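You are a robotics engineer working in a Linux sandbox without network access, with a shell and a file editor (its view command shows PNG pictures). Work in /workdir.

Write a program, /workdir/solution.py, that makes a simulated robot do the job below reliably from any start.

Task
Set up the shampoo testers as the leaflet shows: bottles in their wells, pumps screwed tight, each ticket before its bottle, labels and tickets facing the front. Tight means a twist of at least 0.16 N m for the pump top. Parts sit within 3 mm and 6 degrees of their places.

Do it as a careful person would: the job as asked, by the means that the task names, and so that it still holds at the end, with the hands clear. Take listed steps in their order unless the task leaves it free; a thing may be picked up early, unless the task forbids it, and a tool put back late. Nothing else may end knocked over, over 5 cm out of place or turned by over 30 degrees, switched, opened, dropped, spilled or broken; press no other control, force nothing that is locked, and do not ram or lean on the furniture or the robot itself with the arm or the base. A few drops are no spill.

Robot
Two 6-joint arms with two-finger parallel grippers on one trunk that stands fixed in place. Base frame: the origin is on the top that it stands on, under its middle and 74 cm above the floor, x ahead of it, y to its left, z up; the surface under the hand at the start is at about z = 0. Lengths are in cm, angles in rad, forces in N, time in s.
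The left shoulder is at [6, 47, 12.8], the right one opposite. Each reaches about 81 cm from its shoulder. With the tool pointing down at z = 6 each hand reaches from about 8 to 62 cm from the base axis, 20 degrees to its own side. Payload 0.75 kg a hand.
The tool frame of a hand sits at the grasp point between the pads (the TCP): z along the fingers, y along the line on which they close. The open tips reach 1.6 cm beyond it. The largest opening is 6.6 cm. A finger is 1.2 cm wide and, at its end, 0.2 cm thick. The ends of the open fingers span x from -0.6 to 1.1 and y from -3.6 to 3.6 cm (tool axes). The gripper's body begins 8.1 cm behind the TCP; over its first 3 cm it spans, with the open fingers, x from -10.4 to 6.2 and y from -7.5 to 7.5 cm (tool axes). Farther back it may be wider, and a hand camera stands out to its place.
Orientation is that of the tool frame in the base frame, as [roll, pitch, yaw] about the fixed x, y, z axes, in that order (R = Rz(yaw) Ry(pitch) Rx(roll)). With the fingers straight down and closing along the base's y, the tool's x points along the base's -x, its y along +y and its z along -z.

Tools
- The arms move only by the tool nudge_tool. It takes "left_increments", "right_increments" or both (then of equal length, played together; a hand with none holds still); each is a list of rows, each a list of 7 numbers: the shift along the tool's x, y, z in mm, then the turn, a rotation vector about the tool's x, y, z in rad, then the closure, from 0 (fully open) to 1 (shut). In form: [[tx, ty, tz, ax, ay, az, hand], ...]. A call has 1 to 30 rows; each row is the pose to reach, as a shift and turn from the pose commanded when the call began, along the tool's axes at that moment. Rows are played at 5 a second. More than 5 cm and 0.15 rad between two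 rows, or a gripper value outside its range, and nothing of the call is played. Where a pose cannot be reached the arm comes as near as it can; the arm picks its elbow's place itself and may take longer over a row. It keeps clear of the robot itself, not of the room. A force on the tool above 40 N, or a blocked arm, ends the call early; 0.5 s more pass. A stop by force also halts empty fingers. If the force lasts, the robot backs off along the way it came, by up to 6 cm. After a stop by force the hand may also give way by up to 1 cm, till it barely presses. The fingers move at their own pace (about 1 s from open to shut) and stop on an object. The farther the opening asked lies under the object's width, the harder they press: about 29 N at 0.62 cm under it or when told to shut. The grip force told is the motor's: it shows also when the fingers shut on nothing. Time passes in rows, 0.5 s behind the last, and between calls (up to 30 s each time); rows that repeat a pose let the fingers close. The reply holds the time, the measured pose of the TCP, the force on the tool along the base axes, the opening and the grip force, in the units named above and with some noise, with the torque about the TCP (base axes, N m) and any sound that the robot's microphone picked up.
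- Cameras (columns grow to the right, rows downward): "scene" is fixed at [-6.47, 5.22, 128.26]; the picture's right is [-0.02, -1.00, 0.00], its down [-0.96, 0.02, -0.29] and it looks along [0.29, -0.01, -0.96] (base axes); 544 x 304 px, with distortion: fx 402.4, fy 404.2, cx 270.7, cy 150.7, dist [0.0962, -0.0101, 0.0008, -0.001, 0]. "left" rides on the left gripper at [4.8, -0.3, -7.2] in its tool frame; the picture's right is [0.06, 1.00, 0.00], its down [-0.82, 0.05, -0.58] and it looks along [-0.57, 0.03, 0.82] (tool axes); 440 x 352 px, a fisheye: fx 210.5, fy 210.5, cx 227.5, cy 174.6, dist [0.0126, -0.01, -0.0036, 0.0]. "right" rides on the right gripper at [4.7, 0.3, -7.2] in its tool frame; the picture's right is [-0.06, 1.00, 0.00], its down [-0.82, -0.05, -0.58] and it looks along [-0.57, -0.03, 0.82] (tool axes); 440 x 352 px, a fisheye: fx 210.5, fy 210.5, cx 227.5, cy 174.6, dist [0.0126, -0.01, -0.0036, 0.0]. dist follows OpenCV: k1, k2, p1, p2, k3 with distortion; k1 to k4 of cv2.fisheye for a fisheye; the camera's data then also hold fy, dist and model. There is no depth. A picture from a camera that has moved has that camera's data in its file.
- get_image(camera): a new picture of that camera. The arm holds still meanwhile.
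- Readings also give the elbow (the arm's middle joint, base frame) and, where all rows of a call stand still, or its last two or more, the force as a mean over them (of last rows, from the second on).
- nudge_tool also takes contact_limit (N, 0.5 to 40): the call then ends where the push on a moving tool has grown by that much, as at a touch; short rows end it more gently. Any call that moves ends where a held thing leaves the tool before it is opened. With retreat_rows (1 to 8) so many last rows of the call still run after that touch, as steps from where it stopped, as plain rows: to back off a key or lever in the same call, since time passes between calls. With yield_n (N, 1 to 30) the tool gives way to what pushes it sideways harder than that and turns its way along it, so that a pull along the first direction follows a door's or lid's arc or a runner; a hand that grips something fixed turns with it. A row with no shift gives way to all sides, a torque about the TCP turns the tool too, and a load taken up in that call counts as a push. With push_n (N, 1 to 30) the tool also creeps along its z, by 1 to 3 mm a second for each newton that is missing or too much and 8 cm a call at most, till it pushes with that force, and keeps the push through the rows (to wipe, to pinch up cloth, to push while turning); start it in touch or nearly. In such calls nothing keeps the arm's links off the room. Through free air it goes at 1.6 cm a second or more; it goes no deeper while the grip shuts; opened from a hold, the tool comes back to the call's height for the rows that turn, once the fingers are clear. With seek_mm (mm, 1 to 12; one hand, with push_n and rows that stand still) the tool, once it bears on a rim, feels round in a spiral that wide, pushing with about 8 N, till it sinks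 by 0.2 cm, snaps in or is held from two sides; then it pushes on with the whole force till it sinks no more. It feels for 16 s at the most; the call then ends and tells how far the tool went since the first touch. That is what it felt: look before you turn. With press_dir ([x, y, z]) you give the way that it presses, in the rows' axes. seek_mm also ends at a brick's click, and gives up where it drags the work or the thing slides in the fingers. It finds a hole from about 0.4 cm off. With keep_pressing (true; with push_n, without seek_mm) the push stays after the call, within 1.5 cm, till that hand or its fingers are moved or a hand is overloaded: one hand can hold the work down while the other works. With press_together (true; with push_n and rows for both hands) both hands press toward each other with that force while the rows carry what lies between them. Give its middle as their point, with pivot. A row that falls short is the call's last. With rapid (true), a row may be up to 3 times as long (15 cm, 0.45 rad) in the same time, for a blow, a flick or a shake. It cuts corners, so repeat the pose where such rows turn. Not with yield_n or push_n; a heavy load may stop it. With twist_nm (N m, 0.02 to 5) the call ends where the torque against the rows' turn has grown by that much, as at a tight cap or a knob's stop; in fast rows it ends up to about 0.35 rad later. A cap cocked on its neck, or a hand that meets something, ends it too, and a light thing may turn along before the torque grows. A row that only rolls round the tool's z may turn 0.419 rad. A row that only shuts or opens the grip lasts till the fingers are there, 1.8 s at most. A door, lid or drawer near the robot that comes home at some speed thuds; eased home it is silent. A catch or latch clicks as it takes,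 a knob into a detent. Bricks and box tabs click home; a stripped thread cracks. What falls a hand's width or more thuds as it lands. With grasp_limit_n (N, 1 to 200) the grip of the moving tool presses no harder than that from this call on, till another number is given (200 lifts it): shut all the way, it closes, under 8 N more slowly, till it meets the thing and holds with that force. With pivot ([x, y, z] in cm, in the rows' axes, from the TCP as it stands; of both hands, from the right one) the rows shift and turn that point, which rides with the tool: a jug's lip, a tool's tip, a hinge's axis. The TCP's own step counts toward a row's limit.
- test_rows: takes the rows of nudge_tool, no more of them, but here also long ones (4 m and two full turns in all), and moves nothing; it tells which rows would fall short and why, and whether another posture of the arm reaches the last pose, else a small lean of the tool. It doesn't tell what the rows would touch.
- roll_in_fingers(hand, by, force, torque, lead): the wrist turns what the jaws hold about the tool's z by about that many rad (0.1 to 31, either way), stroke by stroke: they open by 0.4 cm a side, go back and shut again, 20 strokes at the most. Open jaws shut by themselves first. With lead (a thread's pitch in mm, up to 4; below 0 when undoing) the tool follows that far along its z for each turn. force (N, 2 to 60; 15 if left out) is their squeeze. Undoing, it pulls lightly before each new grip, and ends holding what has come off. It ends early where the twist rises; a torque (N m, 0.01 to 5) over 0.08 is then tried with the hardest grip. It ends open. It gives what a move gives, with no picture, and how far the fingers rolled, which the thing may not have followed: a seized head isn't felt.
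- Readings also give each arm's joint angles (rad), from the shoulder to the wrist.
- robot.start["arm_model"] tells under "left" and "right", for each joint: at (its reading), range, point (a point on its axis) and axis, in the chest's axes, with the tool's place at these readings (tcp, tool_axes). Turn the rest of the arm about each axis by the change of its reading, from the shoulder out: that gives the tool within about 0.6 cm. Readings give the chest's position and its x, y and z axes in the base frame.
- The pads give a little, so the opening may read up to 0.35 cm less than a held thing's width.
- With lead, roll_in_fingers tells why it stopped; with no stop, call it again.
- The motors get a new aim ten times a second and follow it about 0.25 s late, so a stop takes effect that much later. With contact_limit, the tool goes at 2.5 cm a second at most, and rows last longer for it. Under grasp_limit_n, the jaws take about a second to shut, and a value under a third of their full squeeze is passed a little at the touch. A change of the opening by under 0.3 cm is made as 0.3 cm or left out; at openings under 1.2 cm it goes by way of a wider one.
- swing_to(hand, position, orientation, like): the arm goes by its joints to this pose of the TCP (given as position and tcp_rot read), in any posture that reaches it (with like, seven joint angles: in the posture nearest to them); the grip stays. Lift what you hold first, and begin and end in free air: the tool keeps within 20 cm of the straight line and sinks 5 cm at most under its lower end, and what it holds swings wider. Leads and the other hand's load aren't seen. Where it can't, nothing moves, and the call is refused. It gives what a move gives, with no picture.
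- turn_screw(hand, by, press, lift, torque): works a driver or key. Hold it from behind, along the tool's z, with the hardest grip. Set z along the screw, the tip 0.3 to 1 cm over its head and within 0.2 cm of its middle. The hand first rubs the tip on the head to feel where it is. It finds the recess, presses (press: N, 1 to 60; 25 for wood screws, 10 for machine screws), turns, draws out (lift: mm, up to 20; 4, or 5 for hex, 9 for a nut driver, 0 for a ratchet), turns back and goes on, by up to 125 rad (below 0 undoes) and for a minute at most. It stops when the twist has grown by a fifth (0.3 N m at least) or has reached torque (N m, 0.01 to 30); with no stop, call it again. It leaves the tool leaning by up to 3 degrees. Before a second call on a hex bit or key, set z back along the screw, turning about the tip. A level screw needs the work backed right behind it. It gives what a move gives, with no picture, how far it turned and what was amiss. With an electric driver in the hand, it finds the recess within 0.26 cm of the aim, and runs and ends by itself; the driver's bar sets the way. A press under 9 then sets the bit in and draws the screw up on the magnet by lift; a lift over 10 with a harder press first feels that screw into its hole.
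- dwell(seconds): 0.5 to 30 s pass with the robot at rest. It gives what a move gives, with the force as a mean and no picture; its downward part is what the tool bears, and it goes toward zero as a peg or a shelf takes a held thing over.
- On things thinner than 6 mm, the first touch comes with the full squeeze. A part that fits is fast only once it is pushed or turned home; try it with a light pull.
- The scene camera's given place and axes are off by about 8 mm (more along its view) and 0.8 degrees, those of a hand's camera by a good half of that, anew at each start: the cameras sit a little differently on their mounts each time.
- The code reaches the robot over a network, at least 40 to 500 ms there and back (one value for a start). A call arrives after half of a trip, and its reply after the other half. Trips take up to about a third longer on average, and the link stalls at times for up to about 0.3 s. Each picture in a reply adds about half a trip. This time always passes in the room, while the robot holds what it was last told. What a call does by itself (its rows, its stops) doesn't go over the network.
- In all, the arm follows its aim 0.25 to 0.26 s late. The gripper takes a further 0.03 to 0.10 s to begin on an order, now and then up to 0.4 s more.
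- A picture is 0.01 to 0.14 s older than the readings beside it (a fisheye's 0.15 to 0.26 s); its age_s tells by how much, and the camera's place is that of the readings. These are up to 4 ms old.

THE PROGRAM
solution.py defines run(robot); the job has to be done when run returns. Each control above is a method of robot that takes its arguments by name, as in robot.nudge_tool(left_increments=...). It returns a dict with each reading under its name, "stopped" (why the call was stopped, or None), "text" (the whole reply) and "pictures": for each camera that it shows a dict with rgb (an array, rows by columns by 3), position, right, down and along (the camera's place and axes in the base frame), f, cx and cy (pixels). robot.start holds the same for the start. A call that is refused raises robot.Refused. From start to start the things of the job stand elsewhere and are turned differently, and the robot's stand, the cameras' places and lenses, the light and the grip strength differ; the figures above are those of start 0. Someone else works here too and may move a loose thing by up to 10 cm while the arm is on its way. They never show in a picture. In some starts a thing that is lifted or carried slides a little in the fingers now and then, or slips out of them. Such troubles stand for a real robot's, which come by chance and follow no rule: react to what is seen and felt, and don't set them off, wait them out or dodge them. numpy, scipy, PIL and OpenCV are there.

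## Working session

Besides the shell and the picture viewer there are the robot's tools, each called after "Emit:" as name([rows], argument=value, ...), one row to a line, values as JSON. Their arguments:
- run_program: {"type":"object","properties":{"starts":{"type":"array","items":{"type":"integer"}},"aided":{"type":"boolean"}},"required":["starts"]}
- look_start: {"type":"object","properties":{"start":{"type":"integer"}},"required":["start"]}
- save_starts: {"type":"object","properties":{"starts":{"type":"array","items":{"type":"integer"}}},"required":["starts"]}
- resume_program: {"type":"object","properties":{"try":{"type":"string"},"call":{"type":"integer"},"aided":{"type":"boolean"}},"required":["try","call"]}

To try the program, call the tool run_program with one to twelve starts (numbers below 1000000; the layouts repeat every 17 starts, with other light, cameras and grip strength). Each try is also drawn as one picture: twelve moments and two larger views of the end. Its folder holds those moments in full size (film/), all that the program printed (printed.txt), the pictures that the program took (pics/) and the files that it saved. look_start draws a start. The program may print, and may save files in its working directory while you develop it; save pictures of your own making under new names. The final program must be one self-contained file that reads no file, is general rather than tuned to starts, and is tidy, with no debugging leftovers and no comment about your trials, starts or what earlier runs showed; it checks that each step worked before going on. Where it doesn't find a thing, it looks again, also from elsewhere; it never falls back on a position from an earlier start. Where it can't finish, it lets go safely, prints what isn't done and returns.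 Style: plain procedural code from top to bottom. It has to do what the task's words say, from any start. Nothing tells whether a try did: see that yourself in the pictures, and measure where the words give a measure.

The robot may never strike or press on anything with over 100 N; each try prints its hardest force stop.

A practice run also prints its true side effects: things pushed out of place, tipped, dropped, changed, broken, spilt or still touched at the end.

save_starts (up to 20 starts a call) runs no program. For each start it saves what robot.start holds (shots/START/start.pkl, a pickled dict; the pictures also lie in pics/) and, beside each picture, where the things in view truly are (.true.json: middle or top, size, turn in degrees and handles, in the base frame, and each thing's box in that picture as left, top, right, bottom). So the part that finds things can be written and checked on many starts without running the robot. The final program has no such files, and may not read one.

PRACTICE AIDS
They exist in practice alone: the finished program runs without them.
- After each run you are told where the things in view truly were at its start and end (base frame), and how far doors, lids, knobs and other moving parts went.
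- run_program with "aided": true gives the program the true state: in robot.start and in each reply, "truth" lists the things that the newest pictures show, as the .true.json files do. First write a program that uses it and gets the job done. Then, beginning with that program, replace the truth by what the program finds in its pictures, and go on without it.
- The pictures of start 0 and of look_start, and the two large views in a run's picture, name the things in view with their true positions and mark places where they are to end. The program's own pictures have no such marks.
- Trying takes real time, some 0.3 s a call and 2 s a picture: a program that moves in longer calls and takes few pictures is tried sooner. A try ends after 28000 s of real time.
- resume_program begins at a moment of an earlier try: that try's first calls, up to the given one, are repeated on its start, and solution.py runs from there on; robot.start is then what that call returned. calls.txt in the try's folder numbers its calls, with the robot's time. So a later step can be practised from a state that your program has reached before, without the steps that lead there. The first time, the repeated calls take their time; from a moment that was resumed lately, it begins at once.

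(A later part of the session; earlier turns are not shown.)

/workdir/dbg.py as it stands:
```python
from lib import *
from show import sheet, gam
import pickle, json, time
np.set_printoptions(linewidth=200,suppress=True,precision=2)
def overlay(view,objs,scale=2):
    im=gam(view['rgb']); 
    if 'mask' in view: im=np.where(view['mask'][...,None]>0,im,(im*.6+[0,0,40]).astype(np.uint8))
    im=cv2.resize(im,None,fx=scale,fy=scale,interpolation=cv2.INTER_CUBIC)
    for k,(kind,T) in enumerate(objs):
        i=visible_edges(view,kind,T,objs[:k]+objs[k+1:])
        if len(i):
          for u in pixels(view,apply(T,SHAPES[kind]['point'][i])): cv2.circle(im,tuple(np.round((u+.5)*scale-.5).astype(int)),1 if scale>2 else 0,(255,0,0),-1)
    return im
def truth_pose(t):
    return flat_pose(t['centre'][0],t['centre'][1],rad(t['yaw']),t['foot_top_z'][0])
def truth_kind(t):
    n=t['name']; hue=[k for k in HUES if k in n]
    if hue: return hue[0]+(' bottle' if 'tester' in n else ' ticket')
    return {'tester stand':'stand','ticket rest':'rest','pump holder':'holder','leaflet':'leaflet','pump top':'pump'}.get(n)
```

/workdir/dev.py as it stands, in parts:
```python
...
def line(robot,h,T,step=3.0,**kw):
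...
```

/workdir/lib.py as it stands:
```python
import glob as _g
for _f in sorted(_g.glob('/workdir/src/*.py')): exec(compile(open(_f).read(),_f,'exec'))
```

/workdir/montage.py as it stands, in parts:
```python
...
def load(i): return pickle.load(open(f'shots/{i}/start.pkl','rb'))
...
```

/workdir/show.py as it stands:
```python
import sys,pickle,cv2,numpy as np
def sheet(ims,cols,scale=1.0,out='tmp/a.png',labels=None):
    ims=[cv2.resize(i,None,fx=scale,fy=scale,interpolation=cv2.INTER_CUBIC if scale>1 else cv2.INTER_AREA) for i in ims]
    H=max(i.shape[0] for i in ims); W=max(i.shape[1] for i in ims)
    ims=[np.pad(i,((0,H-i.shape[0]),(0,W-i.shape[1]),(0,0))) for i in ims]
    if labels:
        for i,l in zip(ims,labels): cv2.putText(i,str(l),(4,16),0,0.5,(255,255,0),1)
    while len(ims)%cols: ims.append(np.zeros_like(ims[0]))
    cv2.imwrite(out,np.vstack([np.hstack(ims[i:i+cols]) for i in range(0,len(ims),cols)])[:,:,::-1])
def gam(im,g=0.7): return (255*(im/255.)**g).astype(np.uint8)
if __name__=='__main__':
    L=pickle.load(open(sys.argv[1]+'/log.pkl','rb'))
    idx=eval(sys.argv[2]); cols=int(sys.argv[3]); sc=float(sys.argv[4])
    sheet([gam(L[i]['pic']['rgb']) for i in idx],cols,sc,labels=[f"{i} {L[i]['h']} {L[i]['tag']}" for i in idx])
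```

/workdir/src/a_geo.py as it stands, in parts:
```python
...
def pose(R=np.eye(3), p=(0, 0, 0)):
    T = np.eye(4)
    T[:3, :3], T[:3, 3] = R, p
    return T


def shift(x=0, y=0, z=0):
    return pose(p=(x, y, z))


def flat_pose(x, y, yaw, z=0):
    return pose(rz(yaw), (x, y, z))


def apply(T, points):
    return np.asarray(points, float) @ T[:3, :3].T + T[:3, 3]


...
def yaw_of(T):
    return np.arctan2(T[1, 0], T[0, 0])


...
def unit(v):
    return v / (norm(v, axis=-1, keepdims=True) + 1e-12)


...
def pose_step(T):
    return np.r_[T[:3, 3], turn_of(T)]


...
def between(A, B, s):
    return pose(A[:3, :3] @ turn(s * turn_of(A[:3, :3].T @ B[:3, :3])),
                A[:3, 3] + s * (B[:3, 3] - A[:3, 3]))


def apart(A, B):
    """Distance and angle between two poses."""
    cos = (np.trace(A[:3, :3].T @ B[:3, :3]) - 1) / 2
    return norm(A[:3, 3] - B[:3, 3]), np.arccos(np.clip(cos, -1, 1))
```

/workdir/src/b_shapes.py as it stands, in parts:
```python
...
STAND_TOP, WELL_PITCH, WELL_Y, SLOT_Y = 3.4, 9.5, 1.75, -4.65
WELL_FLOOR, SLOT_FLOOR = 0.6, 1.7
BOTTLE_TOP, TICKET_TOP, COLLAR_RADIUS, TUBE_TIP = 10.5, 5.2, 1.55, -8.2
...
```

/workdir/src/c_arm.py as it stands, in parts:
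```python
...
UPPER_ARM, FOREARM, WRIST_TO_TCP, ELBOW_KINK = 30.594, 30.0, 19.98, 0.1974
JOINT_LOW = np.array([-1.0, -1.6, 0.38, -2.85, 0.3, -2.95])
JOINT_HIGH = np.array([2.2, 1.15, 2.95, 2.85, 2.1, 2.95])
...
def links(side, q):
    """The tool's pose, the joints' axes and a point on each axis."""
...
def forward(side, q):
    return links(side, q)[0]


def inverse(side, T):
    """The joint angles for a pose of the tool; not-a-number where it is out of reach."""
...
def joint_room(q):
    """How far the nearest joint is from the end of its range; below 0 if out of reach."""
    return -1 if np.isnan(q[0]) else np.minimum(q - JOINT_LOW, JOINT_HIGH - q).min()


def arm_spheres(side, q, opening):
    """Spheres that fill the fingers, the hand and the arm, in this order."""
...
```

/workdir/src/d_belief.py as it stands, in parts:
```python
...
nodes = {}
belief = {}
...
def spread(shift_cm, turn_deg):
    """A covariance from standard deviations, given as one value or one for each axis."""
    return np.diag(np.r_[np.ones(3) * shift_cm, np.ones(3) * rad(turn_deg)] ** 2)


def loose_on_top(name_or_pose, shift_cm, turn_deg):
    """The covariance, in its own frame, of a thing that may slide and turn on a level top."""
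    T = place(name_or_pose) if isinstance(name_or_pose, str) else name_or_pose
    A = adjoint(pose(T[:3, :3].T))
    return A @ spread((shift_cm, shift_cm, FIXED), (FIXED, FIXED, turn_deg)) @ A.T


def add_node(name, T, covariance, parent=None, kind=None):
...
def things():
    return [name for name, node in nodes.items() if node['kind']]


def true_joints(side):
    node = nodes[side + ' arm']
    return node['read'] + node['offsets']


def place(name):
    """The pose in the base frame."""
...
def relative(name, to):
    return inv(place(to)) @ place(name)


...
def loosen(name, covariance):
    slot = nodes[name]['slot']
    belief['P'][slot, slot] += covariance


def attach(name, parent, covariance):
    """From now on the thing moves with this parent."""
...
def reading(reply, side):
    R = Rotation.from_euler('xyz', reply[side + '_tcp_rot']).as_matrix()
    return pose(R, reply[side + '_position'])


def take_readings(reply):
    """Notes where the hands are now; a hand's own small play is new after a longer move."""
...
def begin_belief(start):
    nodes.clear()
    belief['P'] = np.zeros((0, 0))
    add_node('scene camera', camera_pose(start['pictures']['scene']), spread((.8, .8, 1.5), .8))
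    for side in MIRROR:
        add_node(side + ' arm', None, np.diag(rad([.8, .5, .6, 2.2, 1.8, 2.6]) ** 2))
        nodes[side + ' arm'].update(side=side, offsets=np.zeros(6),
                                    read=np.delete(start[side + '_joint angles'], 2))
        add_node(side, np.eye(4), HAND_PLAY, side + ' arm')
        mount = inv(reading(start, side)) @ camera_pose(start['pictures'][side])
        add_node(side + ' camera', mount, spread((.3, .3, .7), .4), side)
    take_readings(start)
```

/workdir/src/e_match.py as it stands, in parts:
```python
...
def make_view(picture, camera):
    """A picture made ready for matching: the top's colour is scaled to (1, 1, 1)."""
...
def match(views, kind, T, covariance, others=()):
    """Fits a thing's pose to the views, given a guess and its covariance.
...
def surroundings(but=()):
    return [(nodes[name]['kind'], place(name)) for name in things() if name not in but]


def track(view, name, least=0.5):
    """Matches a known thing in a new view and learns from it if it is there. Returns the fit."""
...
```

View /workdir/tmp/a.png

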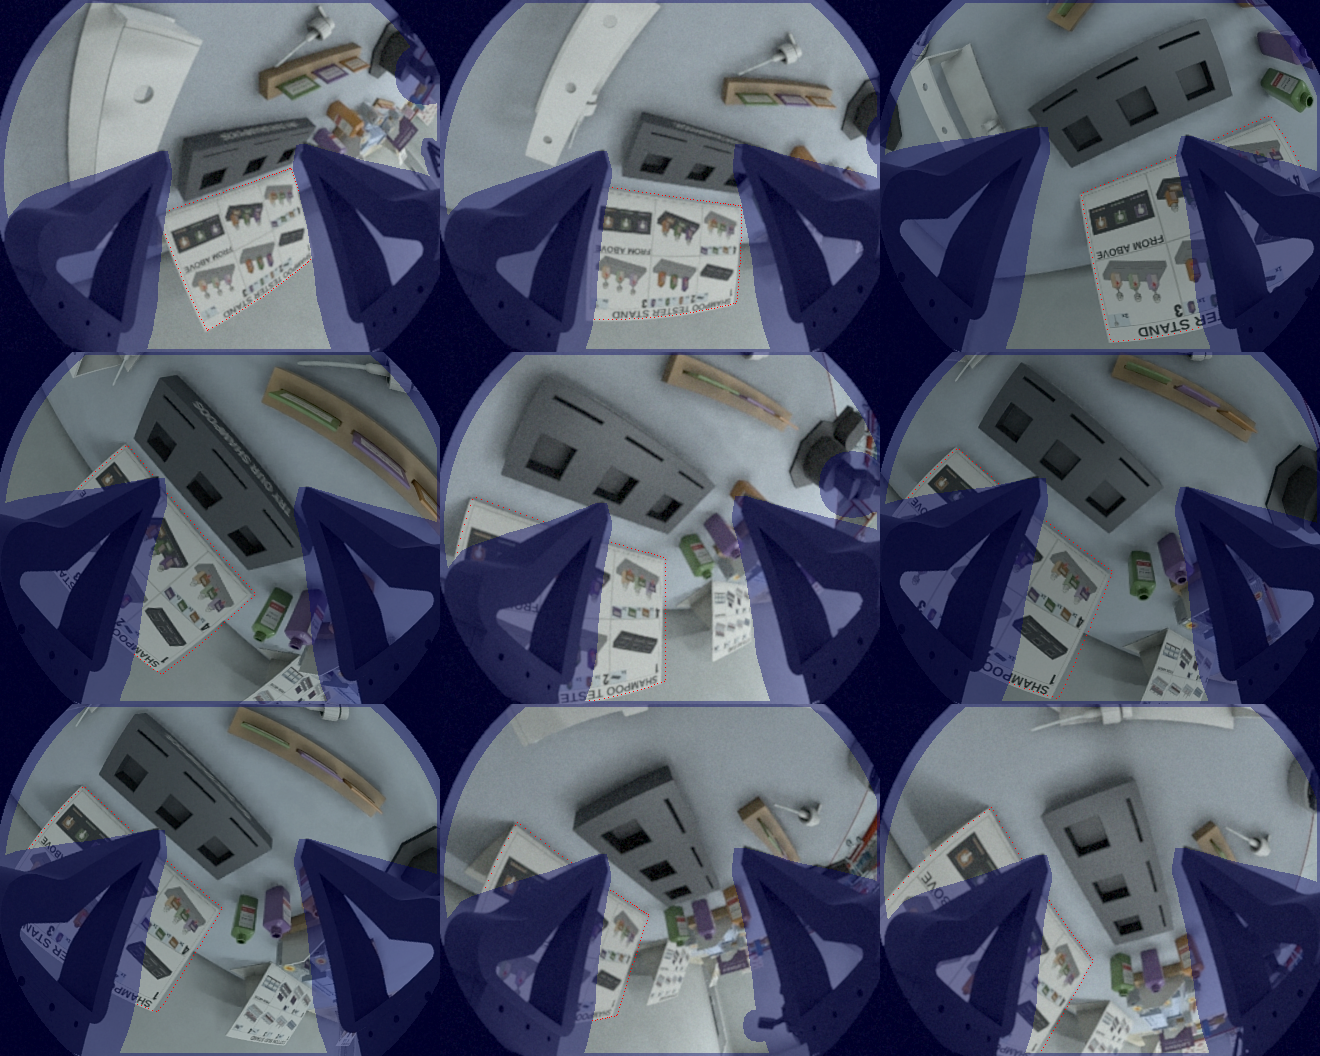

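```bash
cd /workdir && cat > src/f_room.py <<'E'


# ---------------------------------------------------------------- free room and paths
# A path is a list of joint vectors. Obstacles are boxes with rounded upright edges.

POLE = (shift(0, 0, 60), np.array([4.5, 4.5, 60]), 4.5)
PARKED = {side: pose(DOWN, (20, -45 * MIRROR[side], 27)) for side in MIRROR}


def obstacles(side, but=()):
    """All that this arm could meet, but for the named things and what it holds itself."""
    boxes = [POLE] + belief['clutter']
    for name in things():
        if name not in but and nodes[name]['parent'] != side:
            T = place(name)
            boxes += [(T @ local, half, r) for local, half, r in SHAPES[nodes[name]['kind']]['boxes']]
    other = OTHER[side]
    frames, half, rounding = (np.array(column) for column in zip(*boxes))
    half[:, :2] -= rounding[:, None]
    return dict(back=inv(frames)[:, :3], half=half, rounding=rounding,
                arm=arm_spheres(other, true_joints(other), FULL_OPENING)[2 * len(FINGER_SPHERES):])


def gaps(spheres, room):
    """The distance of each sphere from the nearest box."""
    local = room['back'][:, :, :3] @ spheres[:, :3].T + room['back'][:, :, 3:]
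    x, y, z = (abs(local) - room['half'][:, :, None]).transpose(1, 0, 2)
    across = (np.hypot(np.maximum(x, 0), np.maximum(y, 0)) + np.minimum(np.maximum(x, y), 0)
              - room['rounding'][:, None])
    distance = (np.hypot(np.maximum(across, 0), np.maximum(z, 0))
                + np.minimum(np.maximum(across, z), 0))
    return distance.min(0) - spheres[:, 3]


def filling(kind):
    """Spheres that fill a thing."""
    if 'pump' in kind:
        return np.array([[0, 0, z, .2] for z in np.linspace(TUBE_TIP + .2, -2, 8)]
                        + [[0, 0, -1, .46], [0, 0, .9, 1.55], [0, 0, 2.4, 1.15], [0, -2.6, 2.9, .35]])
    if 'bottle' in kind:
        return np.array([[x, y, z, 1] for x in (-1.16, 1.16) for y in (-1.16, 1.16)
                         for z in (1, 2.7, 4.4, 6, 7.6)] + [[0, 0, 9.4, 1.1]])
    return np.array([[x, 0, z, .15] for x in np.linspace(-2.85, 2.85, 7)
                     for z in np.linspace(.15, 5.05, 6)])


def load_of(side):
    return next((name for name in things() if nodes[name]['parent'] == side), None)


def load_spheres(side):
    """The held thing's spheres in the tool's frame, or None."""
    name = load_of(side)
    if name:
        spheres = filling(nodes[name]['kind'])
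        return np.c_[apply(nodes[name]['T'], spheres[:, :3]), spheres[:, 3]]


def clearance(side, q, opening, room, load=None):
    """The least gap round the arm; what lies far from the fingertips is given more room."""
    if joint_room(q) < 0:
        return -9
    spheres = arm_spheres(side, q, opening)
    tips = 2 * len(FINGER_SPHERES)
    to_arm = (norm(spheres[:, None, :3] - room['arm'][:, :3], axis=2)
              - spheres[:, 3:] - room['arm'][:, 3]).min() - 4
    spheres[tips:, 3] += 0.4
    if load is not None:
        spheres = np.r_[spheres, np.c_[apply(forward(side, q), load[:, :3]), load[:, 3]]]
    return min(gaps(spheres, room).min(), (spheres[:, 2] - spheres[:, 3]).min() + .3, to_arm)


def path_is_clear(side, path, opening, room, load, margin):
    """The margin is eased at an end of the path that lies nearer than that to something."""
    ends = [clearance(side, path[k], opening, room, load) for k in (0, -1)]
    if min(ends) < -8:
        return False
    for k in np.random.default_rng(0).permutation(len(path)):
        need = min(margin, ends[0] - .15 + .2 * k, ends[1] - .15 + .2 * (len(path) - 1 - k))
        if clearance(side, path[k], opening, room, load) < need:
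            return False
    return True


def joint_line(a, b):
    return list(np.linspace(a, b, 2 + int(abs((b - a) * [1, 1, .8, .5, .5, .3]).max() / .03)))


def straight(side, A, B):
    distance, angle = apart(A, B)
    return [inverse(side, between(A, B, s))
            for s in np.linspace(0, 1, 2 + int(max(distance / 1.2, angle / .08)))]


def is_smooth(path):
    path = np.array(path)
    return not np.isnan(path).any() and abs(np.diff(path, axis=0)).max() < .5


def level_carry(side, A, B, long_way):
    """A path on which the tool turns about the vertical alone, so that a load stays upright."""
    angle = yaw_of(B @ inv(A))
    angle -= long_way * 2 * np.pi * np.sign(angle)
    end = pose(rz(angle) @ A[:3, :3], B[:3, 3])
    count = 2 + int(max(norm(B[:3, 3] - A[:3, 3]) / 1.5, abs(angle) / .08))
    return [inverse(side, pose(between(end, B, s)[:3, :3] @ end[:3, :3].T @ rz(s * angle) @ A[:3, :3],
                               A[:3, 3] + s * (B[:3, 3] - A[:3, 3])))
            for s in np.linspace(0, 1, count)]


def raised(side, q, height):
    """A path up from here; at the end of the reach it leans towards the shoulder."""
    T = forward(side, q)
    inward = unit((SHOULDER[side] - T[:3, 3]) * [1, 1, 0])
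    for lean in (0, .3, .7, 1.2):
        path = straight(side, T, shift(*height * (lean * inward + [0, 0, 1])) @ T)
        if is_smooth(path) and min(joint_room(p) for p in path) >= 0:
            return path
    return [q]


def find_path(side, a, b, opening, room, load=None, upright=False, margin=1.5):
    """A clear path between two postures, or None."""
    def crossings(p, q):
        if upright:
            return [level_carry(side, forward(side, p), forward(side, q), way) for way in (0, 1)]
        home = inverse(side, PARKED[side])
        high = np.r_[(p[0] + q[0]) / 2, home[1:5] + [.1, -.3, 0, -.2], (p[5] + q[5]) / 2]
        return [joint_line(p, q), joint_line(p, high) + joint_line(high, q)[1:]]

    for first, last in ((0, 0), (4, 0), (0, 4), (4, 4), (9, 4), (4, 9), (9, 9), (15, 9), (9, 15),
                        (15, 15), (21, 21)):
        up, down = raised(side, a, first), raised(side, b, last)[::-1]
        for across in crossings(up[-1], down[0]):
            path = (up[:-1] if first else []) + across + (down[1:] if last else [])
            if is_smooth(path) and path_is_clear(side, path, opening, room, load, margin):
                return path
    return None
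E
cat > src/g_move.py <<'E'


# ---------------------------------------------------------------- moving the arms
# The joints are soft: each command is set off by the expected sag and friction, and by a bias
# that is learnt from where the arm comes to rest.

SAG = np.array([0, 3.2, 2.5, 20, 14, 0]) / 1000
FRICTION = np.array([3.5, 11, 8, 2, 2.3, 5.5]) / 1000
hands = {}


def begin_hands(start):
    for side in MIRROR:
        hands[side] = dict(command=reading(start, side), closure=0, way=np.zeros(6),
                           bias=np.zeros(6), in_step=False)
    belief['reply'] = start


def sag(side, q):
    T, axes, points = links(side, q)
    weights = [((points[1] + points[2]) / 2, .8, 2), (.55 * points[2] + .45 * points[3], .75, 4),
               (points[3] + 7 * T[:3, 2], .75, 6)]
    return SAG * sum(mass * .098 * (np.cross(centre - points, [0, 0, -1]) * axes).sum(1)
                     * (np.arange(6) < joints) for centre, mass, joints in weights)


def command_for(side, q):
    hand = hands[side]
    return forward(side, q - nodes[side + ' arm']['offsets'] - sag(side, q)
                   + FRICTION * hand['way'] + hand['bias'])


def note(reply):
    take_readings(reply)
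    belief['reply'] = reply
    return reply


def send(robot, side, commands, **options):
    """Plays these commanded poses, one row each."""
    hand = hands[side]
    for first in range(0, len(commands), 30):
        steps = [pose_step(inv(hand['command']) @ T) for T in commands[first:first + 30]]
        rows = [[*(10 * step[:3]).tolist(), *step[3:].tolist(), hand['closure']] for step in steps]
        reply = note(robot.nudge_tool(**{side + '_increments': rows}, **options))
        hand['command'] = commands[first:first + 30][-1]
        if reply['stopped']:
            break
    return reply


def timed(side, path, speed):
    """Spreads a path over rows, starting and ending gently. The speed is in cm a row."""
    poses = [forward(side, q) for q in path]
    lengths = [max(distance, 32 * angle, 20 * abs(b - a).max(), 1e-6) for a, b, (distance, angle)
               in zip(path, path[1:], map(apart, poses, poses[1:]))]
    along = np.r_[0, np.cumsum(lengths)]
    count = int(np.ceil(along[-1] / speed)) + (2 if along[-1] > speed / 2 else 0)
    pace = np.minimum(np.minimum(np.arange(count) + 1, count - np.arange(count)), 3) if count > 4 \
        else np.ones(count)
    marks = np.cumsum(pace) / pace.sum() * along[-1]
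    return np.array([np.interp(marks, along, column) for column in np.array(path).T]).T


def play(robot, side, path, speed=3, **options):
    hand, commands, last = hands[side], [], path[0]
    for q in timed(side, path, speed):
        hand['way'] = np.where(abs(q - last) > 3e-4, np.sign(q - last), hand['way'])
        commands.append(command_for(side, q))
        last = q
    while True:
        distance, angle = apart(hand['command'], commands[0])
        if distance < 4.5 and angle < .14:
            break
        commands.insert(0, between(hand['command'], commands[0], .5))
    return send(robot, side, commands + commands[-1:], **options)


def joints_for(side, T):
    return inverse(side, T @ inv(nodes[side]['T']))


def settle(robot, side, T, tolerance=.12, tries=4):
    """Corrects the pose of a hand in free air. Returns how far off it is left."""
    for attempt in range(tries + 1):
        goal, now = joints_for(side, T), true_joints(side)
        distance, angle = apart(place(side), T)
        error = max(distance, 8 * angle)
        if error < tolerance or attempt == tries or np.isnan(goal[0]):
            return error
        play(robot, side, [now, goal], 1.5)
        hands[side]['bias'] += .5 * np.clip(goal - true_joints(side), -.02, .02)


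def get_in_step(robot, side):
    """Makes the commanded pose known again; the hand stays where it is."""
    hand = hands[side]
    hand.update(way=np.zeros(6), bias=np.zeros(6), in_step=True)
    T = hand['command'] = command_for(side, true_joints(side))
    note(robot.swing_to(hand=side, position=T[:3, 3].tolist(),
                        orientation=Rotation.from_matrix(T[:3, :3]).as_euler('xyz').tolist(),
                        like=np.insert(inverse(side, T), 2, 0).tolist()))


def set_opening(robot, side, opening, **options):
    hands[side]['closure'] = float(np.clip(1 - opening / FULL_OPENING, 0, 1))
    return send(robot, side, [hands[side]['command']] * 2, **options)


def slide(robot, side, T, speed=1.5, **options):
    """Moves the hand in a straight line."""
    goal = T @ inv(nodes[side]['T'])
    return play(robot, side, straight(side, forward(side, true_joints(side)), goal), speed, **options)


def travel(robot, side, T, upright=False, but=(), speed=3):
    """Moves the hand to a pose on a clear path. Tells whether it got there."""
    goal = joints_for(side, T)
    if joint_room(goal) < 0:
        return False
    path = find_path(side, true_joints(side), goal, nodes[side + ' arm']['opening'],
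                     obstacles(side, but), load_spheres(side), upright)
    return path is not None and not play(robot, side, path, speed)['stopped']
E
sed -i "s/    belief\['P'\] = np.zeros((0, 0))/    belief.update(P=np.zeros((0, 0)), clutter=[])/" src/d_belief.py
cat > exp.py <<'E'
"""helpers for experiments (dev only)"""
from lib import *
import lib, pickle, os, time
from dbg import truth_kind, truth_pose
np.set_printoptions(linewidth=200,suppress=True,precision=2)
LOG=[]
class Counter:
    def __init__(s,robot,n=0): s.r=robot; s.n=n; s.start=robot.start; s.Refused=robot.Refused; s.truth=None
    def __getattr__(s,k):
        f=getattr(s.r,k)
        def g(**kw):
            out=f(**kw); s.n+=1
            if out.get('truth'): s.truth=out['truth']
            return out
        return g
def checkpoint(robot,tag,**extra):
    b={k:v for k,v in belief.items() if k!='reply'}
    pickle.dump((robot.n,nodes,b,hands,extra),open(f'cp_{tag}.pkl','wb')); print('checkpoint',tag,'call',robot.n)
def restore(robot,path):
    n,a,b,c,extra=pickle.load(open(path,'rb')); nodes.clear(); nodes.update(a); belief.clear(); belief.update(b); hands.clear(); hands.update(c); belief['reply']=robot.start
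    robot.n=n; return extra
def pump_from_truth(t,roll):
    R=rz(rad(t['yaw']))@rx(rad(t['tilt']))@rz(roll)
    return pose(R,np.array(t['centre'])-R@[0,-.75,-2.37])
def look(robot,side,names=None,tag=''):
    g=robot.get_image(camera=side); v=make_view(g['pictures'][side],side); out={}
    for n in (things() if names is None else names):
        if n in nodes and nodes[n]['kind']: out[n]=track(v,n)
    LOG.append(dict(h=side,pic=g['pictures'][side],pose=v['pose'],tag=tag,objs=surroundings(),truth=g.get('truth'),mask=v['mask']))
    return v,out
def save(): pickle.dump(LOG,open('log.pkl','wb'))
def aimed(side,target,distance,rng,tilt=.7,n=400):
    room=obstacles(side); out=[]
    for _ in range(n):
        R=rz(rng.uniform(-3.2,3.2))@ry(np.pi-rng.uniform(0,tilt))@rz(rng.uniform(-3.14,3.14))
        c=np.array(target)-R@[-.2,0,.98]*distance; T=pose(R,c-R@[4.7,0,-7.1]); q=inverse(side,T)
        if joint_room(q)>.1 and abs(q[3])<1.3 and clearance(side,q,6.6,room,load_spheres(side))>3: out.append(T)
    return out
def calibrate(robot,side,k=5):
    rng=np.random.default_rng(1); P=aimed(side,place('stand')[:3,3],28,rng)
    P=sorted(P[:k],key=lambda T:inverse(side,T)[5])
    for T in P:
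        ok=travel(robot,side,T); v,o=look(robot,side,[n for n in things() if 'pump' not in n and n!='leaflet'],'cal')
        print(side,ok,'err',pose_step(inv(T)@place(side)).round(2)[:3],{n[:9]:round(f['quality'],2) for n,f in o.items() if f['amount']>12})
def st(robot,side,tag=''):
    r=belief['reply']
    print(f"{tag:10s} t{r['clock']:.0f} p",place(side)[:3,3],'F',np.array(r[side+'_force']),'M',np.array(r[side+'_wrist_torque']),'open',r[side+'_opening'],'g',r[side+'_gripper_force'],r['stopped'] or '',[l for l in r['text'].split('\n') if 'sound' in l or 'heard' in l])
def tr(robot,*words):
    for t in robot.truth:
        if any(w in t['name'] for w in words): print('   truth',t['name'],t['centre'],t['yaw'],t['tilt'],t['foot_top_z'],{k:v for k,v in t.items() if k not in('name','centre','size','yaw','tilt','foot_top_z','box')})
def setup(robot):
    begin_belief(robot.start); begin_hands(robot.start); LOG.clear()
    for side in MIRROR:
        get_in_step(robot,side); travel(robot,side,PARKED[side])
    g=robot.get_image(camera='scene'); k=0
    for t in g['truth']:
        kind=truth_kind(t)
        if kind=='pump':
            add_node(f'pump {k}',pump_from_truth(t,0),spread(.3,3),None,'pump axis'); k+=1
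        elif kind: add_node(kind,truth_pose(t),loose_on_top(truth_pose(t),.2,1),None,kind)
        else: belief['clutter'].append((flat_pose(*t['centre'][:2],rad(t['yaw']),t['centre'][2]),np.array(t['size'])/2,0))
E
cat > showlog.py <<'E'
from dbg import *
import sys
L=pickle.load(open(sys.argv[1]+'/log.pkl','rb')); idx=eval(sys.argv[2]); cols=int(sys.argv[3]); sc=float(sys.argv[4])
crop=eval(sys.argv[5]) if len(sys.argv)>5 else None
ims=[]
for i in idx:
    e=L[i]; v=dict(e['pic'],pose=e['pose'],mask=np.ones_like(e['mask'])); im=overlay(v,e['objs'] if len(sys.argv)<7 else [],sc)
    if crop: im=im[int(crop[1]*sc):int(crop[3]*sc),int(crop[0]*sc):int(crop[2]*sc)].copy()
    ims.append(im)
sheet(ims,cols,1,labels=[f"{i} {L[i]['h']} {L[i]['tag']}" for i in idx])
E
cat > solution.py <<'E'
import sys; sys.path.insert(0,'/workdir')
from exp import *
def run(robot):
    robot=Counter(robot); setup(robot)
    for side in ('right','left'):
        calibrate(robot,side)
        if side=='right': travel(robot,side,PARKED[side])
    checkpoint(robot,'cal')
    s='left'; name='almond bottle'; B=place(name); goal=place('stand')@shift(9.5,1.75,0)
    best=[]
    for k in range(4):
        G=pose(rz(k*np.pi/2)@DOWN,(0,0,7.4))
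        r=min(joint_room(inverse(s,shift(z=z)@X@G)) for X in (B,goal) for z in (0,5))
        c=clearance(s,inverse(s,B@G),6.6,obstacles(s,[name])); print(k,r,c); best.append((min(r,.15)+min(c,1),k))
    G=pose(rz(max(best)[1]*np.pi/2)@DOWN,(0,0,7.4))
    print(travel(robot,s,shift(z=7)@B@G)); look(robot,s,[name],'above'); 
    print(settle(robot,s,shift(z=6)@place(name)@G,.2)); look(robot,s,[name],'above')
    slide(robot,s,place(name)@G); print('err',pose_step(inv(place(name)@G)@place(s))); print(settle(robot,s,place(name)@G)); st(robot,s,'at')
    set_opening(robot,s,0,grasp_limit_n=20); st(robot,s,'shut')
    attach(name,s,spread(.15,2)); nodes[name]['T']=inv(G)
    slide(robot,s,shift(z=5)@place(s)); st(robot,s,'lifted'); v,o=look(robot,s,[name],'lifted'); print(o[name]['quality'],pose_step(G@nodes[name]['T'])); tr(robot,'almond tester')
    print(travel(robot,s,shift(z=5)@goal@inv(nodes[name]['T']),upright=True)); 
    for z in (4.5,4):
        v,o=look(robot,s,[name,'stand'],'over'); print({k:f['quality'] for k,f in o.items()})
        goal=place('stand')@shift(9.5,1.75,0)
        print(settle(robot,s,shift(z=z)@goal@inv(nodes[name]['T']))); st(robot,s,'over')
    look(robot,s,[name,'stand'],'over'); tr(robot,'almond tester','stand'); print(pose_step(inv(goal)@place(name)))
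    for z in (2.5,1.5,1,.6,.2,-.2):
        slide(robot,s,shift(z=z)@goal@inv(nodes[name]['T']),.7); st(robot,s,f'z {z}'); print('     ',pose_step(inv(goal)@place(name)))
        if place(name)[2,3]>z+.3: break
    look(robot,s,[],'in'); tr(robot,'almond tester','stand')
    set_opening(robot,s,6.6); st(robot,s,'open'); attach(name,'stand',spread(.1,1))
    slide(robot,s,shift(z=7)@place(s)); look(robot,s,[name,'stand'],'after'); tr(robot,'almond tester','stand'); print(pose_step(inv(goal)@place(name)))
    travel(robot,s,PARKED[s]); checkpoint(robot,'bottle'); save()
E
```

```text
(no output)
```

Emit:
run_program(starts=[13], aided=true)

```text
start 13: the program ran to its end; ended at 111 s after 55 calls; force stops 0; side effects: none; picture: runs/009_start13/film.png
truly, at the start (base frame, cm): tester stand middle [33.6, 9.9, 1.7], turned -90.0 degrees; wild fig tester middle [36.8, 31.3, 5.3], turned -51.0 degrees; wild fig ticket middle [19.9, 9.9, 3.1], turned -92.0 degrees; olive leaf tester middle [44.7, 30.6, 5.3], turned -36.0 degrees; olive leaf ticket middle [19.6, 2.4, 3.1], turned -92.0 degrees; almond tester middle [26.0, 38.7, 5.3], turned 74.0 degrees; almond ticket middle [20.2, 17.4, 3.1], turned -92.0 degrees; pump top middle [25.9, -12.6, 1.3], turned -33.0 degrees; pump top middle [28.0, -23.8, 0.8], turned -154.0 degrees; pump top middle [48.6, -6.5, 1.3], turned 51.0 degrees; pump holder middle [37.3, -15.3, 4.9], turned -90.0 degrees; ticket rest middle [19.9, 9.9, 1.1], turned -92.0 degrees; lane divider middle [36.5, 47.0, 5.9], turned 0.0 degrees; divider rest middle [36.5, 47.0, 1.5], turned 0.0 degrees; leaflet middle [64.2, 8.1, 13.3], turned -90.0 degrees; new bud box middle [36.8, 58.2, 3.8], turned -93.0 degrees
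truly, at the end (base frame, cm): tester stand middle [33.6, 9.9, 1.7], turned -90.0 degrees; wild fig tester middle [36.8, 31.3, 5.3], turned -51.0 degrees; wild fig ticket middle [19.9, 9.9, 3.1], turned -92.0 degrees; olive leaf tester middle [44.7, 30.6, 5.3], turned -36.0 degrees; olive leaf ticket middle [19.6, 2.4, 3.1], turned -92.0 degrees; almond tester middle [35.3, 0.5, 6.1], turned -90.0 degrees; almond ticket middle [20.2, 17.4, 3.1], turned -92.0 degrees; pump top middle [25.9, -12.6, 1.3], turned -33.0 degrees; pump top middle [28.0, -23.8, 0.8], turned -154.0 degrees; pump top middle [48.6, -6.5, 1.3], turned 51.0 degrees; lane divider middle [36.5, 47.0, 5.9], turned 0.0 degrees; new bud box middle [28.0, 58.2, 3.8], turned 86.0 degrees; divider rest middle [36.5, 47.0, 1.5], turned 0.0 degrees; new bud box middle [36.8, 58.2, 3.8], turned -93.0 degrees; new bud box middle [45.6, 58.2, 3.8], turned -82.0 degrees; pump holder middle [37.3, -15.3, 4.9], turned -90.0 degrees
': np.float64(0.55), 'olive tic': np.float64(0.42), 'almond bo': np.float64(0.75)}
left True err [-0.15 -0.07  0.02] {'stand': np.float64(0.96), 'fig bottl': np.float64(0.54), 'fig ticke': np.float64(0.46), 'olive tic': np.float64(0.38), 'almond bo': np.float64(0.77)}
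checkpoint cal call 29
0 0.3464685074244437 4.525695308852022
1 -0.08508510593865282 -9
2 0.3464685074244437 3.9029419249614694
3 0.3464685074244437 3.0737288971081442
True
0.1888579845067228
err [ 0.08 -0.05  0.06 -0.    0.01  0.01]
0.10738926062313532
at         t77 p [25.89 38.73  7.34] F [1.  0.6 1.7] M [ 0.01  0.07 -0.06] open 6.6 g 0.0  []
shut       t79 p [25.86 38.68  7.24] F [ 0.2 -1.9  6.3] M [0.1  0.26 0.1 ] open 4.36 g 18.7  []
lifted     t80 p [25.75 38.57 12.26] F [-0.3  0.  -3.5] M [ 0.01 -0.06  0.03] open 4.36 g 18.3  []
0.7406596152153602 [ 0.08 -0.18  0.2  -0.01 -0.01 -0.01]
   truth almond tester [25.9, 38.6, 10.3] 73.0 0 [5.0, 15.6] {}
True
{'almond bottle': np.float64(0.7499309865528409), 'stand': np.float64(0.7633324438516544)}
0.06732633726234709
over       t91 p [35.38  0.37 11.73] F [-6.   8.8 -2.7] M [-0.03 -0.09 -0.08] open 4.36 g 18.9  []
{'almond bottle': np.float64(0.7478136042862557), 'stand': np.float64(0.7431556997407861)}
0.07372293672757244
over       t92 p [35.43  0.29 11.23] F [ 1.  -1.7 -0.3] M [ 0.06 -0.02  0.08] open 4.36 g 18.7  []
   truth tester stand [33.6, 9.9, 1.7] -90.0 0 [0.0, 3.4] {}
   truth almond tester [35.3, 0.4, 9.2] -90.0 1 [3.9, 14.5] {}
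[ 0.03  0.04  4.07  0.    0.   -0.  ]
z 2.5      t94 p [35.39  0.31  9.71] F [ 4.1 -6.3 -0.2] M [ 0.05 -0.02 -0.04] open 4.36 g 19.2  []
      [ 0.01 -0.03  2.54 -0.   -0.    0.  ]
z 1.5      t95 p [35.43  0.35  8.56] F [ 1.3 -1.5  0. ] M [ 0.08 -0.02 -0.03] open 4.36 g 19.0  []
      [-0.05 -0.    1.39 -0.    0.    0.  ]
z 1        t97 p [35.45  0.37  8.09] F [ 4.  -5.2 -1.6] M [ 0.01  0.11 -0.03] open 4.36 g 19.4  []
      [-0.07  0.04  0.92 -0.    0.    0.  ]
z 0.6      t98 p [35.46  0.37  8.08] F [-0.5  1.1  5.7] M [0.28 0.03 0.03] open 4.36 g 18.3  []
      [-0.05  0.06  0.91  0.   -0.    0.  ]
   truth tester stand [33.6, 9.9, 1.7] -90.0 0 [0.0, 3.4] {}
   truth almond tester [35.4, 0.4, 6.1] -90.0 1 [0.8, 11.3] {}
open       t100 p [35.38  0.39  8.1 ] F [-2.2  2.2 -1.2] M [-0.04 -0.09  0.02] open 6.56 g 0.0  []
   truth tester stand [33.6, 9.9, 1.7] -90.0 0 [0.0, 3.4] {}
   truth almond tester [35.3, 0.5, 6.1] -90.0 0 [0.8, 11.3] {}
[-0.08 -0.03  1.02  0.01  0.    0.01]
checkpoint bottle call 55
```

```bash
cd /workdir && sed -i 's/WELL_FLOOR, SLOT_FLOOR = 0.6, 1.7/WELL_FLOOR, SLOT_FLOOR = 0.8, 1.7/' src/b_shapes.py && cat > solution.py <<'E'
import sys; sys.path.insert(0,'/workdir')
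from exp import *
def pg(phi,beta,z=.8,back=.5): return shift(z=z)@pose(rz(phi)@ry(beta)@DOWN)@shift(z=-back)
def run(robot):
    robot=Counter(robot); restore(robot,'/workdir/runs/009_start13/cp_bottle.pkl'); LOG.clear()
    s='right'; name='pump 0'; rng=np.random.default_rng(2)
    for T in aimed(s,place(name)[:3,3],20,rng,.4)[:2]:
        travel(robot,s,T); v,o=look(robot,s,[name],'pump'); print(o[name]['quality'],o[name]['amount'])
    fits=[match([v],'pump',place(name)@pose(rz(r)),spread(.05,(.5,.5,12)),surroundings([name])) for r in np.arange(-3,3.2,.4)]
    f=max(fits,key=lambda f:f['quality']*f['amount']); print([round(float(f['quality']),2) for f in fits]); nodes[name].update(T=f['T'],kind='pump'); loosen(name,spread(.01,(.1,.1,5)))
    P=place(name); print(P); up=P[2,:3]; phi0=np.arctan2(up[1],up[0])
    room=obstacles(s,[name]); allroom=obstacles(s); B=place('almond bottle'); cands=[]
    for beta in rad([-60,-55,-50,50,55,60]):
        G=pg(phi0+(beta<0)*np.pi,beta); q=inverse(s,P@G); c=clearance(s,q,4.6,allroom); print('beta',beta,'c',c,joint_room(q))
        if c<0: continue
        for a in np.arange(0,6.28,.2):
            X=B@shift(z=10.5)@pose(rz(a))
            qs=[inverse(s,shift(z=z)@X@G) for z in (0,5,10)]; r=min(joint_room(q) for q in qs)
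            if r>.05: cands.append((min(r,.3)+.1*min(2,clearance(s,qs[0],4.6,obstacles(s,[name,'almond bottle'])))+(beta<0)*.2,beta,a,G))
    _,beta,a,G=max(cands,key=lambda c:c[0]); print(len(cands),_,beta,a)
    set_opening(robot,s,4.6)
    print(travel(robot,s,P@G@shift(z=-5))); v,o=look(robot,s,[name],'pre'); print(o[name]['quality'])
    print(settle(robot,s,place(name)@G@shift(z=-2.5),.15)); v,o=look(robot,s,[name],'pre'); print(o[name]['quality'])
    slide(robot,s,place(name)@G,1); print(settle(robot,s,place(name)@G,.15,2)); st(robot,s,'at'); look(robot,s,[],'at')
    set_opening(robot,s,0,grasp_limit_n=20); st(robot,s,'shut'); attach(name,s,spread(.2,5))
    slide(robot,s,shift(z=6)@place(s)); st(robot,s,'lifted'); v,o=look(robot,s,[name],'lifted'); print(o[name]['quality'],pose_step(G@nodes[name]['T']))
    def goal(z): return pose(rz(yaw_of(B)+a),place('almond bottle')[:3,3]+[0,0,10.5+z])@inv(nodes[name]['T'])
    print(travel(robot,s,goal(10.5)))
    for z in (9.5,9):
        v,o=look(robot,s,[name,'stand','almond bottle'],'over'); print([round(float(f['quality']),2) for f in o.values()])
        print(settle(robot,s,goal(z)))
    look(robot,s,[name,'stand','almond bottle'],'over'); tr(robot,'pump top')
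    for z in (6,3,1.5,.6,0,-.4,-.8,-1.2):
        slide(robot,s,goal(z),1); st(robot,s,f'z {z}'); d=relative(name,'almond bottle')[:3,3]; print('     ',d)
        if z in (3,.6): look(robot,s,[name,'almond bottle'],f'z {z}')
        if d[2]>10.5+z+.3: break
    look(robot,s,[],'in'); tr(robot,'pump top'); checkpoint(robot,'in')
    set_opening(robot,s,4.6); attach(name,'almond bottle',spread(.3,5)); look(robot,s,[name],'open'); tr(robot,'pump top')
    slide(robot,s,place(s)@shift(z=-6)); look(robot,s,[name],'after'); tr(robot,'pump top'); print(pose_step(relative(name,'almond bottle')))
    checkpoint(robot,'dropped'); save()
E
```

```text
(no output)
```

Emit:
resume_program(try="009_start13", call=55, aided=true)

```text
start 13: the program crashed; ended at 122 s after 5 calls; force stops 0; side effects: none; picture: runs/010_start13/film.png
truly, at the start (base frame, cm): tester stand middle [33.6, 9.9, 1.7], turned -90.0 degrees; wild fig tester middle [36.8, 31.3, 5.3], turned -51.0 degrees; wild fig ticket middle [19.9, 9.9, 3.1], turned -92.0 degrees; olive leaf tester middle [44.7, 30.6, 5.3], turned -36.0 degrees; olive leaf ticket middle [19.6, 2.4, 3.1], turned -92.0 degrees; almond tester middle [26.0, 38.7, 5.3], turned 74.0 degrees; almond ticket middle [20.2, 17.4, 3.1], turned -92.0 degrees; pump top middle [25.9, -12.6, 1.3], turned -33.0 degrees; pump top middle [28.0, -23.8, 0.8], turned -154.0 degrees; pump top middle [48.6, -6.5, 1.3], turned 51.0 degrees; pump holder middle [37.3, -15.3, 4.9], turned -90.0 degrees; ticket rest middle [19.9, 9.9, 1.1], turned -92.0 degrees; lane divider middle [36.5, 47.0, 5.9], turned 0.0 degrees; divider rest middle [36.5, 47.0, 1.5], turned 0.0 degrees; leaflet middle [64.2, 8.1, 13.3], turned -90.0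 degrees; new bud box middle [36.8, 58.2, 3.8], turned -93.0 degrees
truly, at the end (base frame, cm): tester stand middle [33.6, 9.9, 1.7], turned -90.0 degrees; wild fig tester middle [36.8, 31.3, 5.3], turned -51.0 degrees; wild fig ticket middle [19.9, 9.9, 3.1], turned -92.0 degrees; olive leaf tester middle [44.7, 30.6, 5.3], turned -36.0 degrees; olive leaf ticket middle [19.6, 2.4, 3.1], turned -92.0 degrees; almond tester middle [35.3, 0.5, 6.1], turned -90.0 degrees; almond ticket middle [20.2, 17.4, 3.1], turned -92.0 degrees; pump top middle [25.9, -12.6, 1.3], turned -33.0 degrees; pump top middle [28.0, -23.8, 0.8], turned -154.0 degrees; pump top middle [48.6, -6.5, 1.3], turned 51.0 degrees; pump holder middle [37.3, -15.3, 4.9], turned -90.0 degrees; ticket rest middle [19.9, 9.9, 1.1], turned -92.0 degrees; lane divider middle [36.5, 47.0, 5.9], turned 0.0 degrees; new bud box middle [28.0, 58.2, 3.8], turned 86.0 degrees; divider rest middle [36.5, 47.0, 1.5], turned 0.0 degrees; new bud box middle [36.8, 58.2, 3.8], turned -93.0 degrees
0.7758764437809939 67.88224811080993
0.9153535990475028 39.9267142568906
[0.79, 0.76, 0.73, 0.74, 0.77, 0.8, 0.89, 0.91, 0.91, 0.91, 0.91, 0.91, 0.91, 0.9, 0.89, 0.83]
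[[  0.65   0.54  -0.54  24.06]
 [ -0.43  -0.32  -0.84 -14.39]
 [ -0.62   0.78   0.02   1.76]
 [  0.     0.     0.     1.  ]]
beta -1.0471975511965976 c -9 -0.08678837108368812
beta -0.9599310885968813 c -9 -0.21420363895069372
beta -0.8726646259971648 c -9 -0.20271500032631715
beta 0.8726646259971648 c -9 -0.20271500032631715
beta 0.9599310885968813 c -9 -0.214203638950695
beta 1.0471975511965976 c -9 -0.08678837108368917
Traceback (most recent call last):
  File "solution.py", line 20, in run
    _,beta,a,G=max(cands,key=lambda c:c[0]); print(len(cands),_,beta,a)
               ~~~^^^^^^^^^^^^^^^^^^^^^^^^^
ValueError: max() iterable argument is empty
```

```bash
cd /workdir && sed -i 's/-2.85, 0.3, -2.95/-2.85, 0.22, -2.95/' src/c_arm.py && sed -i 's/rad(\[-60,-55,-50,50,55,60\])/rad([-80,-70,-60,-50,50,60,70,80])/' solution.py
```

```text
(no output)
```

Emit:
resume_program(try="009_start13", call=55, aided=true)

```text
start 13: the program crashed; ended at 122 s after 5 calls; force stops 0; side effects: none; picture: runs/011_start13/film.png
truly, at the start (base frame, cm): tester stand middle [33.6, 9.9, 1.7], turned -90.0 degrees; wild fig tester middle [36.8, 31.3, 5.3], turned -51.0 degrees; wild fig ticket middle [19.9, 9.9, 3.1], turned -92.0 degrees; olive leaf tester middle [44.7, 30.6, 5.3], turned -36.0 degrees; olive leaf ticket middle [19.6, 2.4, 3.1], turned -92.0 degrees; almond tester middle [26.0, 38.7, 5.3], turned 74.0 degrees; almond ticket middle [20.2, 17.4, 3.1], turned -92.0 degrees; pump top middle [25.9, -12.6, 1.3], turned -33.0 degrees; pump top middle [28.0, -23.8, 0.8], turned -154.0 degrees; pump top middle [48.6, -6.5, 1.3], turned 51.0 degrees; pump holder middle [37.3, -15.3, 4.9], turned -90.0 degrees; ticket rest middle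 [19.9, 9.9, 1.1], turned -92.0 degrees; lane divider middle [36.5, 47.0, 5.9], turned 0.0 degrees; divider rest middle [36.5, 47.0, 1.5], turned 0.0 degrees; leaflet middle [64.2, 8.1, 13.3], turned -90.0 degrees; new bud box middle [36.8, 58.2, 3.8], turned -93.0 degrees
truly, at the end (base frame, cm): tester stand middle [33.6, 9.9, 1.7], turned -90.0 degrees; wild fig tester middle [36.8, 31.3, 5.3], turned -51.0 degrees; wild fig ticket middle [19.9, 9.9, 3.1], turned -92.0 degrees; olive leaf tester middle [44.7, 30.6, 5.3], turned -36.0 degrees; olive leaf ticket middle [19.6, 2.4, 3.1], turned -92.0 degrees; almond tester middle [35.3, 0.5, 6.1], turned -90.0 degrees; almond ticket middle [20.2, 17.4, 3.1], turned -92.0 degrees; pump top middle [25.9, -12.6, 1.3], turned -33.0 degrees; pump top middle [28.0, -23.8, 0.8], turned -154.0 degrees; pump top middle [48.6, -6.5, 1.3], turned 51.0 degrees; pump holder middle [37.3, -15.3, 4.9], turned -90.0 degrees; ticket rest middle [19.9, 9.9, 1.1], turned -92.0 degrees; lane divider middle [36.5, 47.0, 5.9], turned 0.0 degrees; new bud box middle [28.0, 58.2, 3.8], turned 86.0 degrees; divider rest middle [36.5, 47.0, 1.5], turned 0.0 degrees; new bud box middle [36.8, 58.2, 3.8], turned -93.0 degrees
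0.8332600908657053 64.0668854656091
0.9307498917824437 39.13240258558148
[0.77, 0.76, 0.74, 0.74, 0.78, 0.82, 0.89, 0.92, 0.92, 0.92, 0.92, 0.92, 0.92, 0.92, 0.91, 0.85]
[[ -0.67  -0.52  -0.54  24.1 ]
 [  0.44   0.3   -0.84 -14.38]
 [  0.6   -0.8    0.03   1.78]
 [  0.     0.     0.     1.  ]]
beta -1.3962634015954636 c -9 -0.11620357432704909
beta -1.2217304763960306 c -9 -0.07789109518405457
beta -1.0471975511965976 c -9 -0.003639881691825858
beta -0.8726646259971648 c -9 -0.12737096247933682
beta 0.8726646259971648 c -9 -0.1273709624793356
beta 1.0471975511965976 c -9 -0.0036398816918253307
beta 1.2217304763960306 c -1.0722317609943797 0.2544734886629417
beta 1.3962634015954636 c -1.2485055992497627 0.49670762486980036
Traceback (most recent call last):
  File "solution.py", line 20, in run
    _,beta,a,G=max(cands,key=lambda c:c[0]); print(len(cands),_,beta,a)
               ~~~^^^^^^^^^^^^^^^^^^^^^^^^^
ValueError: max() iterable argument is empty
```

```bash
cd /workdir && sed -i "s/name='pump 0'/name='pump 2'/" solution.py
```

```text
(no output)
```

Emit:
resume_program(try="009_start13", call=55, aided=true)

```text
start 13: the program crashed; ended at 119 s after 4 calls; force stops 0; side effects: none; picture: runs/012_start13/film.png
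truly, at the start (base frame, cm): tester stand middle [33.6, 9.9, 1.7], turned -90.0 degrees; wild fig tester middle [36.8, 31.3, 5.3], turned -51.0 degrees; wild fig ticket middle [19.9, 9.9, 3.1], turned -92.0 degrees; olive leaf tester middle [44.7, 30.6, 5.3], turned -36.0 degrees; olive leaf ticket middle [19.6, 2.4, 3.1], turned -92.0 degrees; almond tester middle [26.0, 38.7, 5.3], turned 74.0 degrees; almond ticket middle [20.2, 17.4, 3.1], turned -92.0 degrees; pump top middle [25.9, -12.6, 1.3], turned -33.0 degrees; pump top middle [28.0, -23.8, 0.8], turned -154.0 degrees; pump top middle [48.6, -6.5, 1.3], turned 51.0 degrees; pump holder middle [37.3, -15.3, 4.9], turned -90.0 degrees; ticket rest middle [19.9, 9.9, 1.1], turned -92.0 degrees; lane divider middle [36.5, 47.0, 5.9], turned 0.0 degrees; divider rest middle [36.5, 47.0, 1.5], turned 0.0 degrees; leaflet middle [64.2, 8.1, 13.3], turned -90.0 degrees; new bud box middle [36.8, 58.2, 3.8], turned -93.0 degrees
truly, at the end (base frame, cm): tester stand middle [33.6, 9.9, 1.7], turned -90.0 degrees; wild fig tester middle [36.8, 31.3, 5.3], turned -51.0 degrees; wild fig ticket middle [19.9, 9.9, 3.1], turned -92.0 degrees; olive leaf tester middle [44.7, 30.6, 5.3], turned -36.0 degrees; olive leaf ticket middle [19.6, 2.4, 3.1], turned -92.0 degrees; almond tester middle [35.3, 0.5, 6.1], turned -90.0 degrees; almond ticket middle [20.2, 17.4, 3.1], turned -92.0 degrees; pump top middle [25.9, -12.6, 1.3], turned -33.0 degrees; pump top middle [28.0, -23.8, 0.8], turned -154.0 degrees; pump top middle [48.6, -6.5, 1.3], turned 51.0 degrees; pump holder middle [37.3, -15.3, 4.9], turned -90.0 degrees; leaflet middle [64.2, 8.1, 13.3], turned -90.0 degrees; lane divider middle [36.5, 47.0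, 5.9], turned 0.0 degrees; new bud box middle [28.0, 58.2, 3.8], turned 86.0 degrees; divider rest middle [36.5, 47.0, 1.5], turned 0.0 degrees; new bud box middle [36.8, 58.2, 3.8], turned -93.0 degrees
0.9481704593040355 68.51048609813358
0.9624728208638309 67.91394395871683
[0.87, 0.87, 0.85, 0.84, 0.86, 0.91, 0.97, 0.96, 0.97, 0.97, 0.93, 0.9, 0.85, 0.86, 0.9, 0.91]
[[ 0.24 -0.59  0.77 50.04]
 [ 0.29 -0.72 -0.63 -8.59]
 [ 0.93  0.37 -0.01  1.81]
 [ 0.    0.    0.    1.  ]]
beta -1.3962634015954636 c -0.5949437294808164 0.062220628250174714
beta -1.2217304763960306 c -9 -1
beta -1.0471975511965976 c -9 -1
beta -0.8726646259971648 c -9 -1
beta 0.8726646259971648 c -9 -1
beta 1.0471975511965976 c -9 -1
beta 1.2217304763960306 c -9 -1
beta 1.3962634015954636 c -0.5949437294808182 0.062220628250174714
Traceback (most recent call last):
  File "solution.py", line 20, in run
    _,beta,a,G=max(cands,key=lambda c:c[0]); print(len(cands),_,beta,a)
               ~~~^^^^^^^^^^^^^^^^^^^^^^^^^
ValueError: max() iterable argument is empty
```

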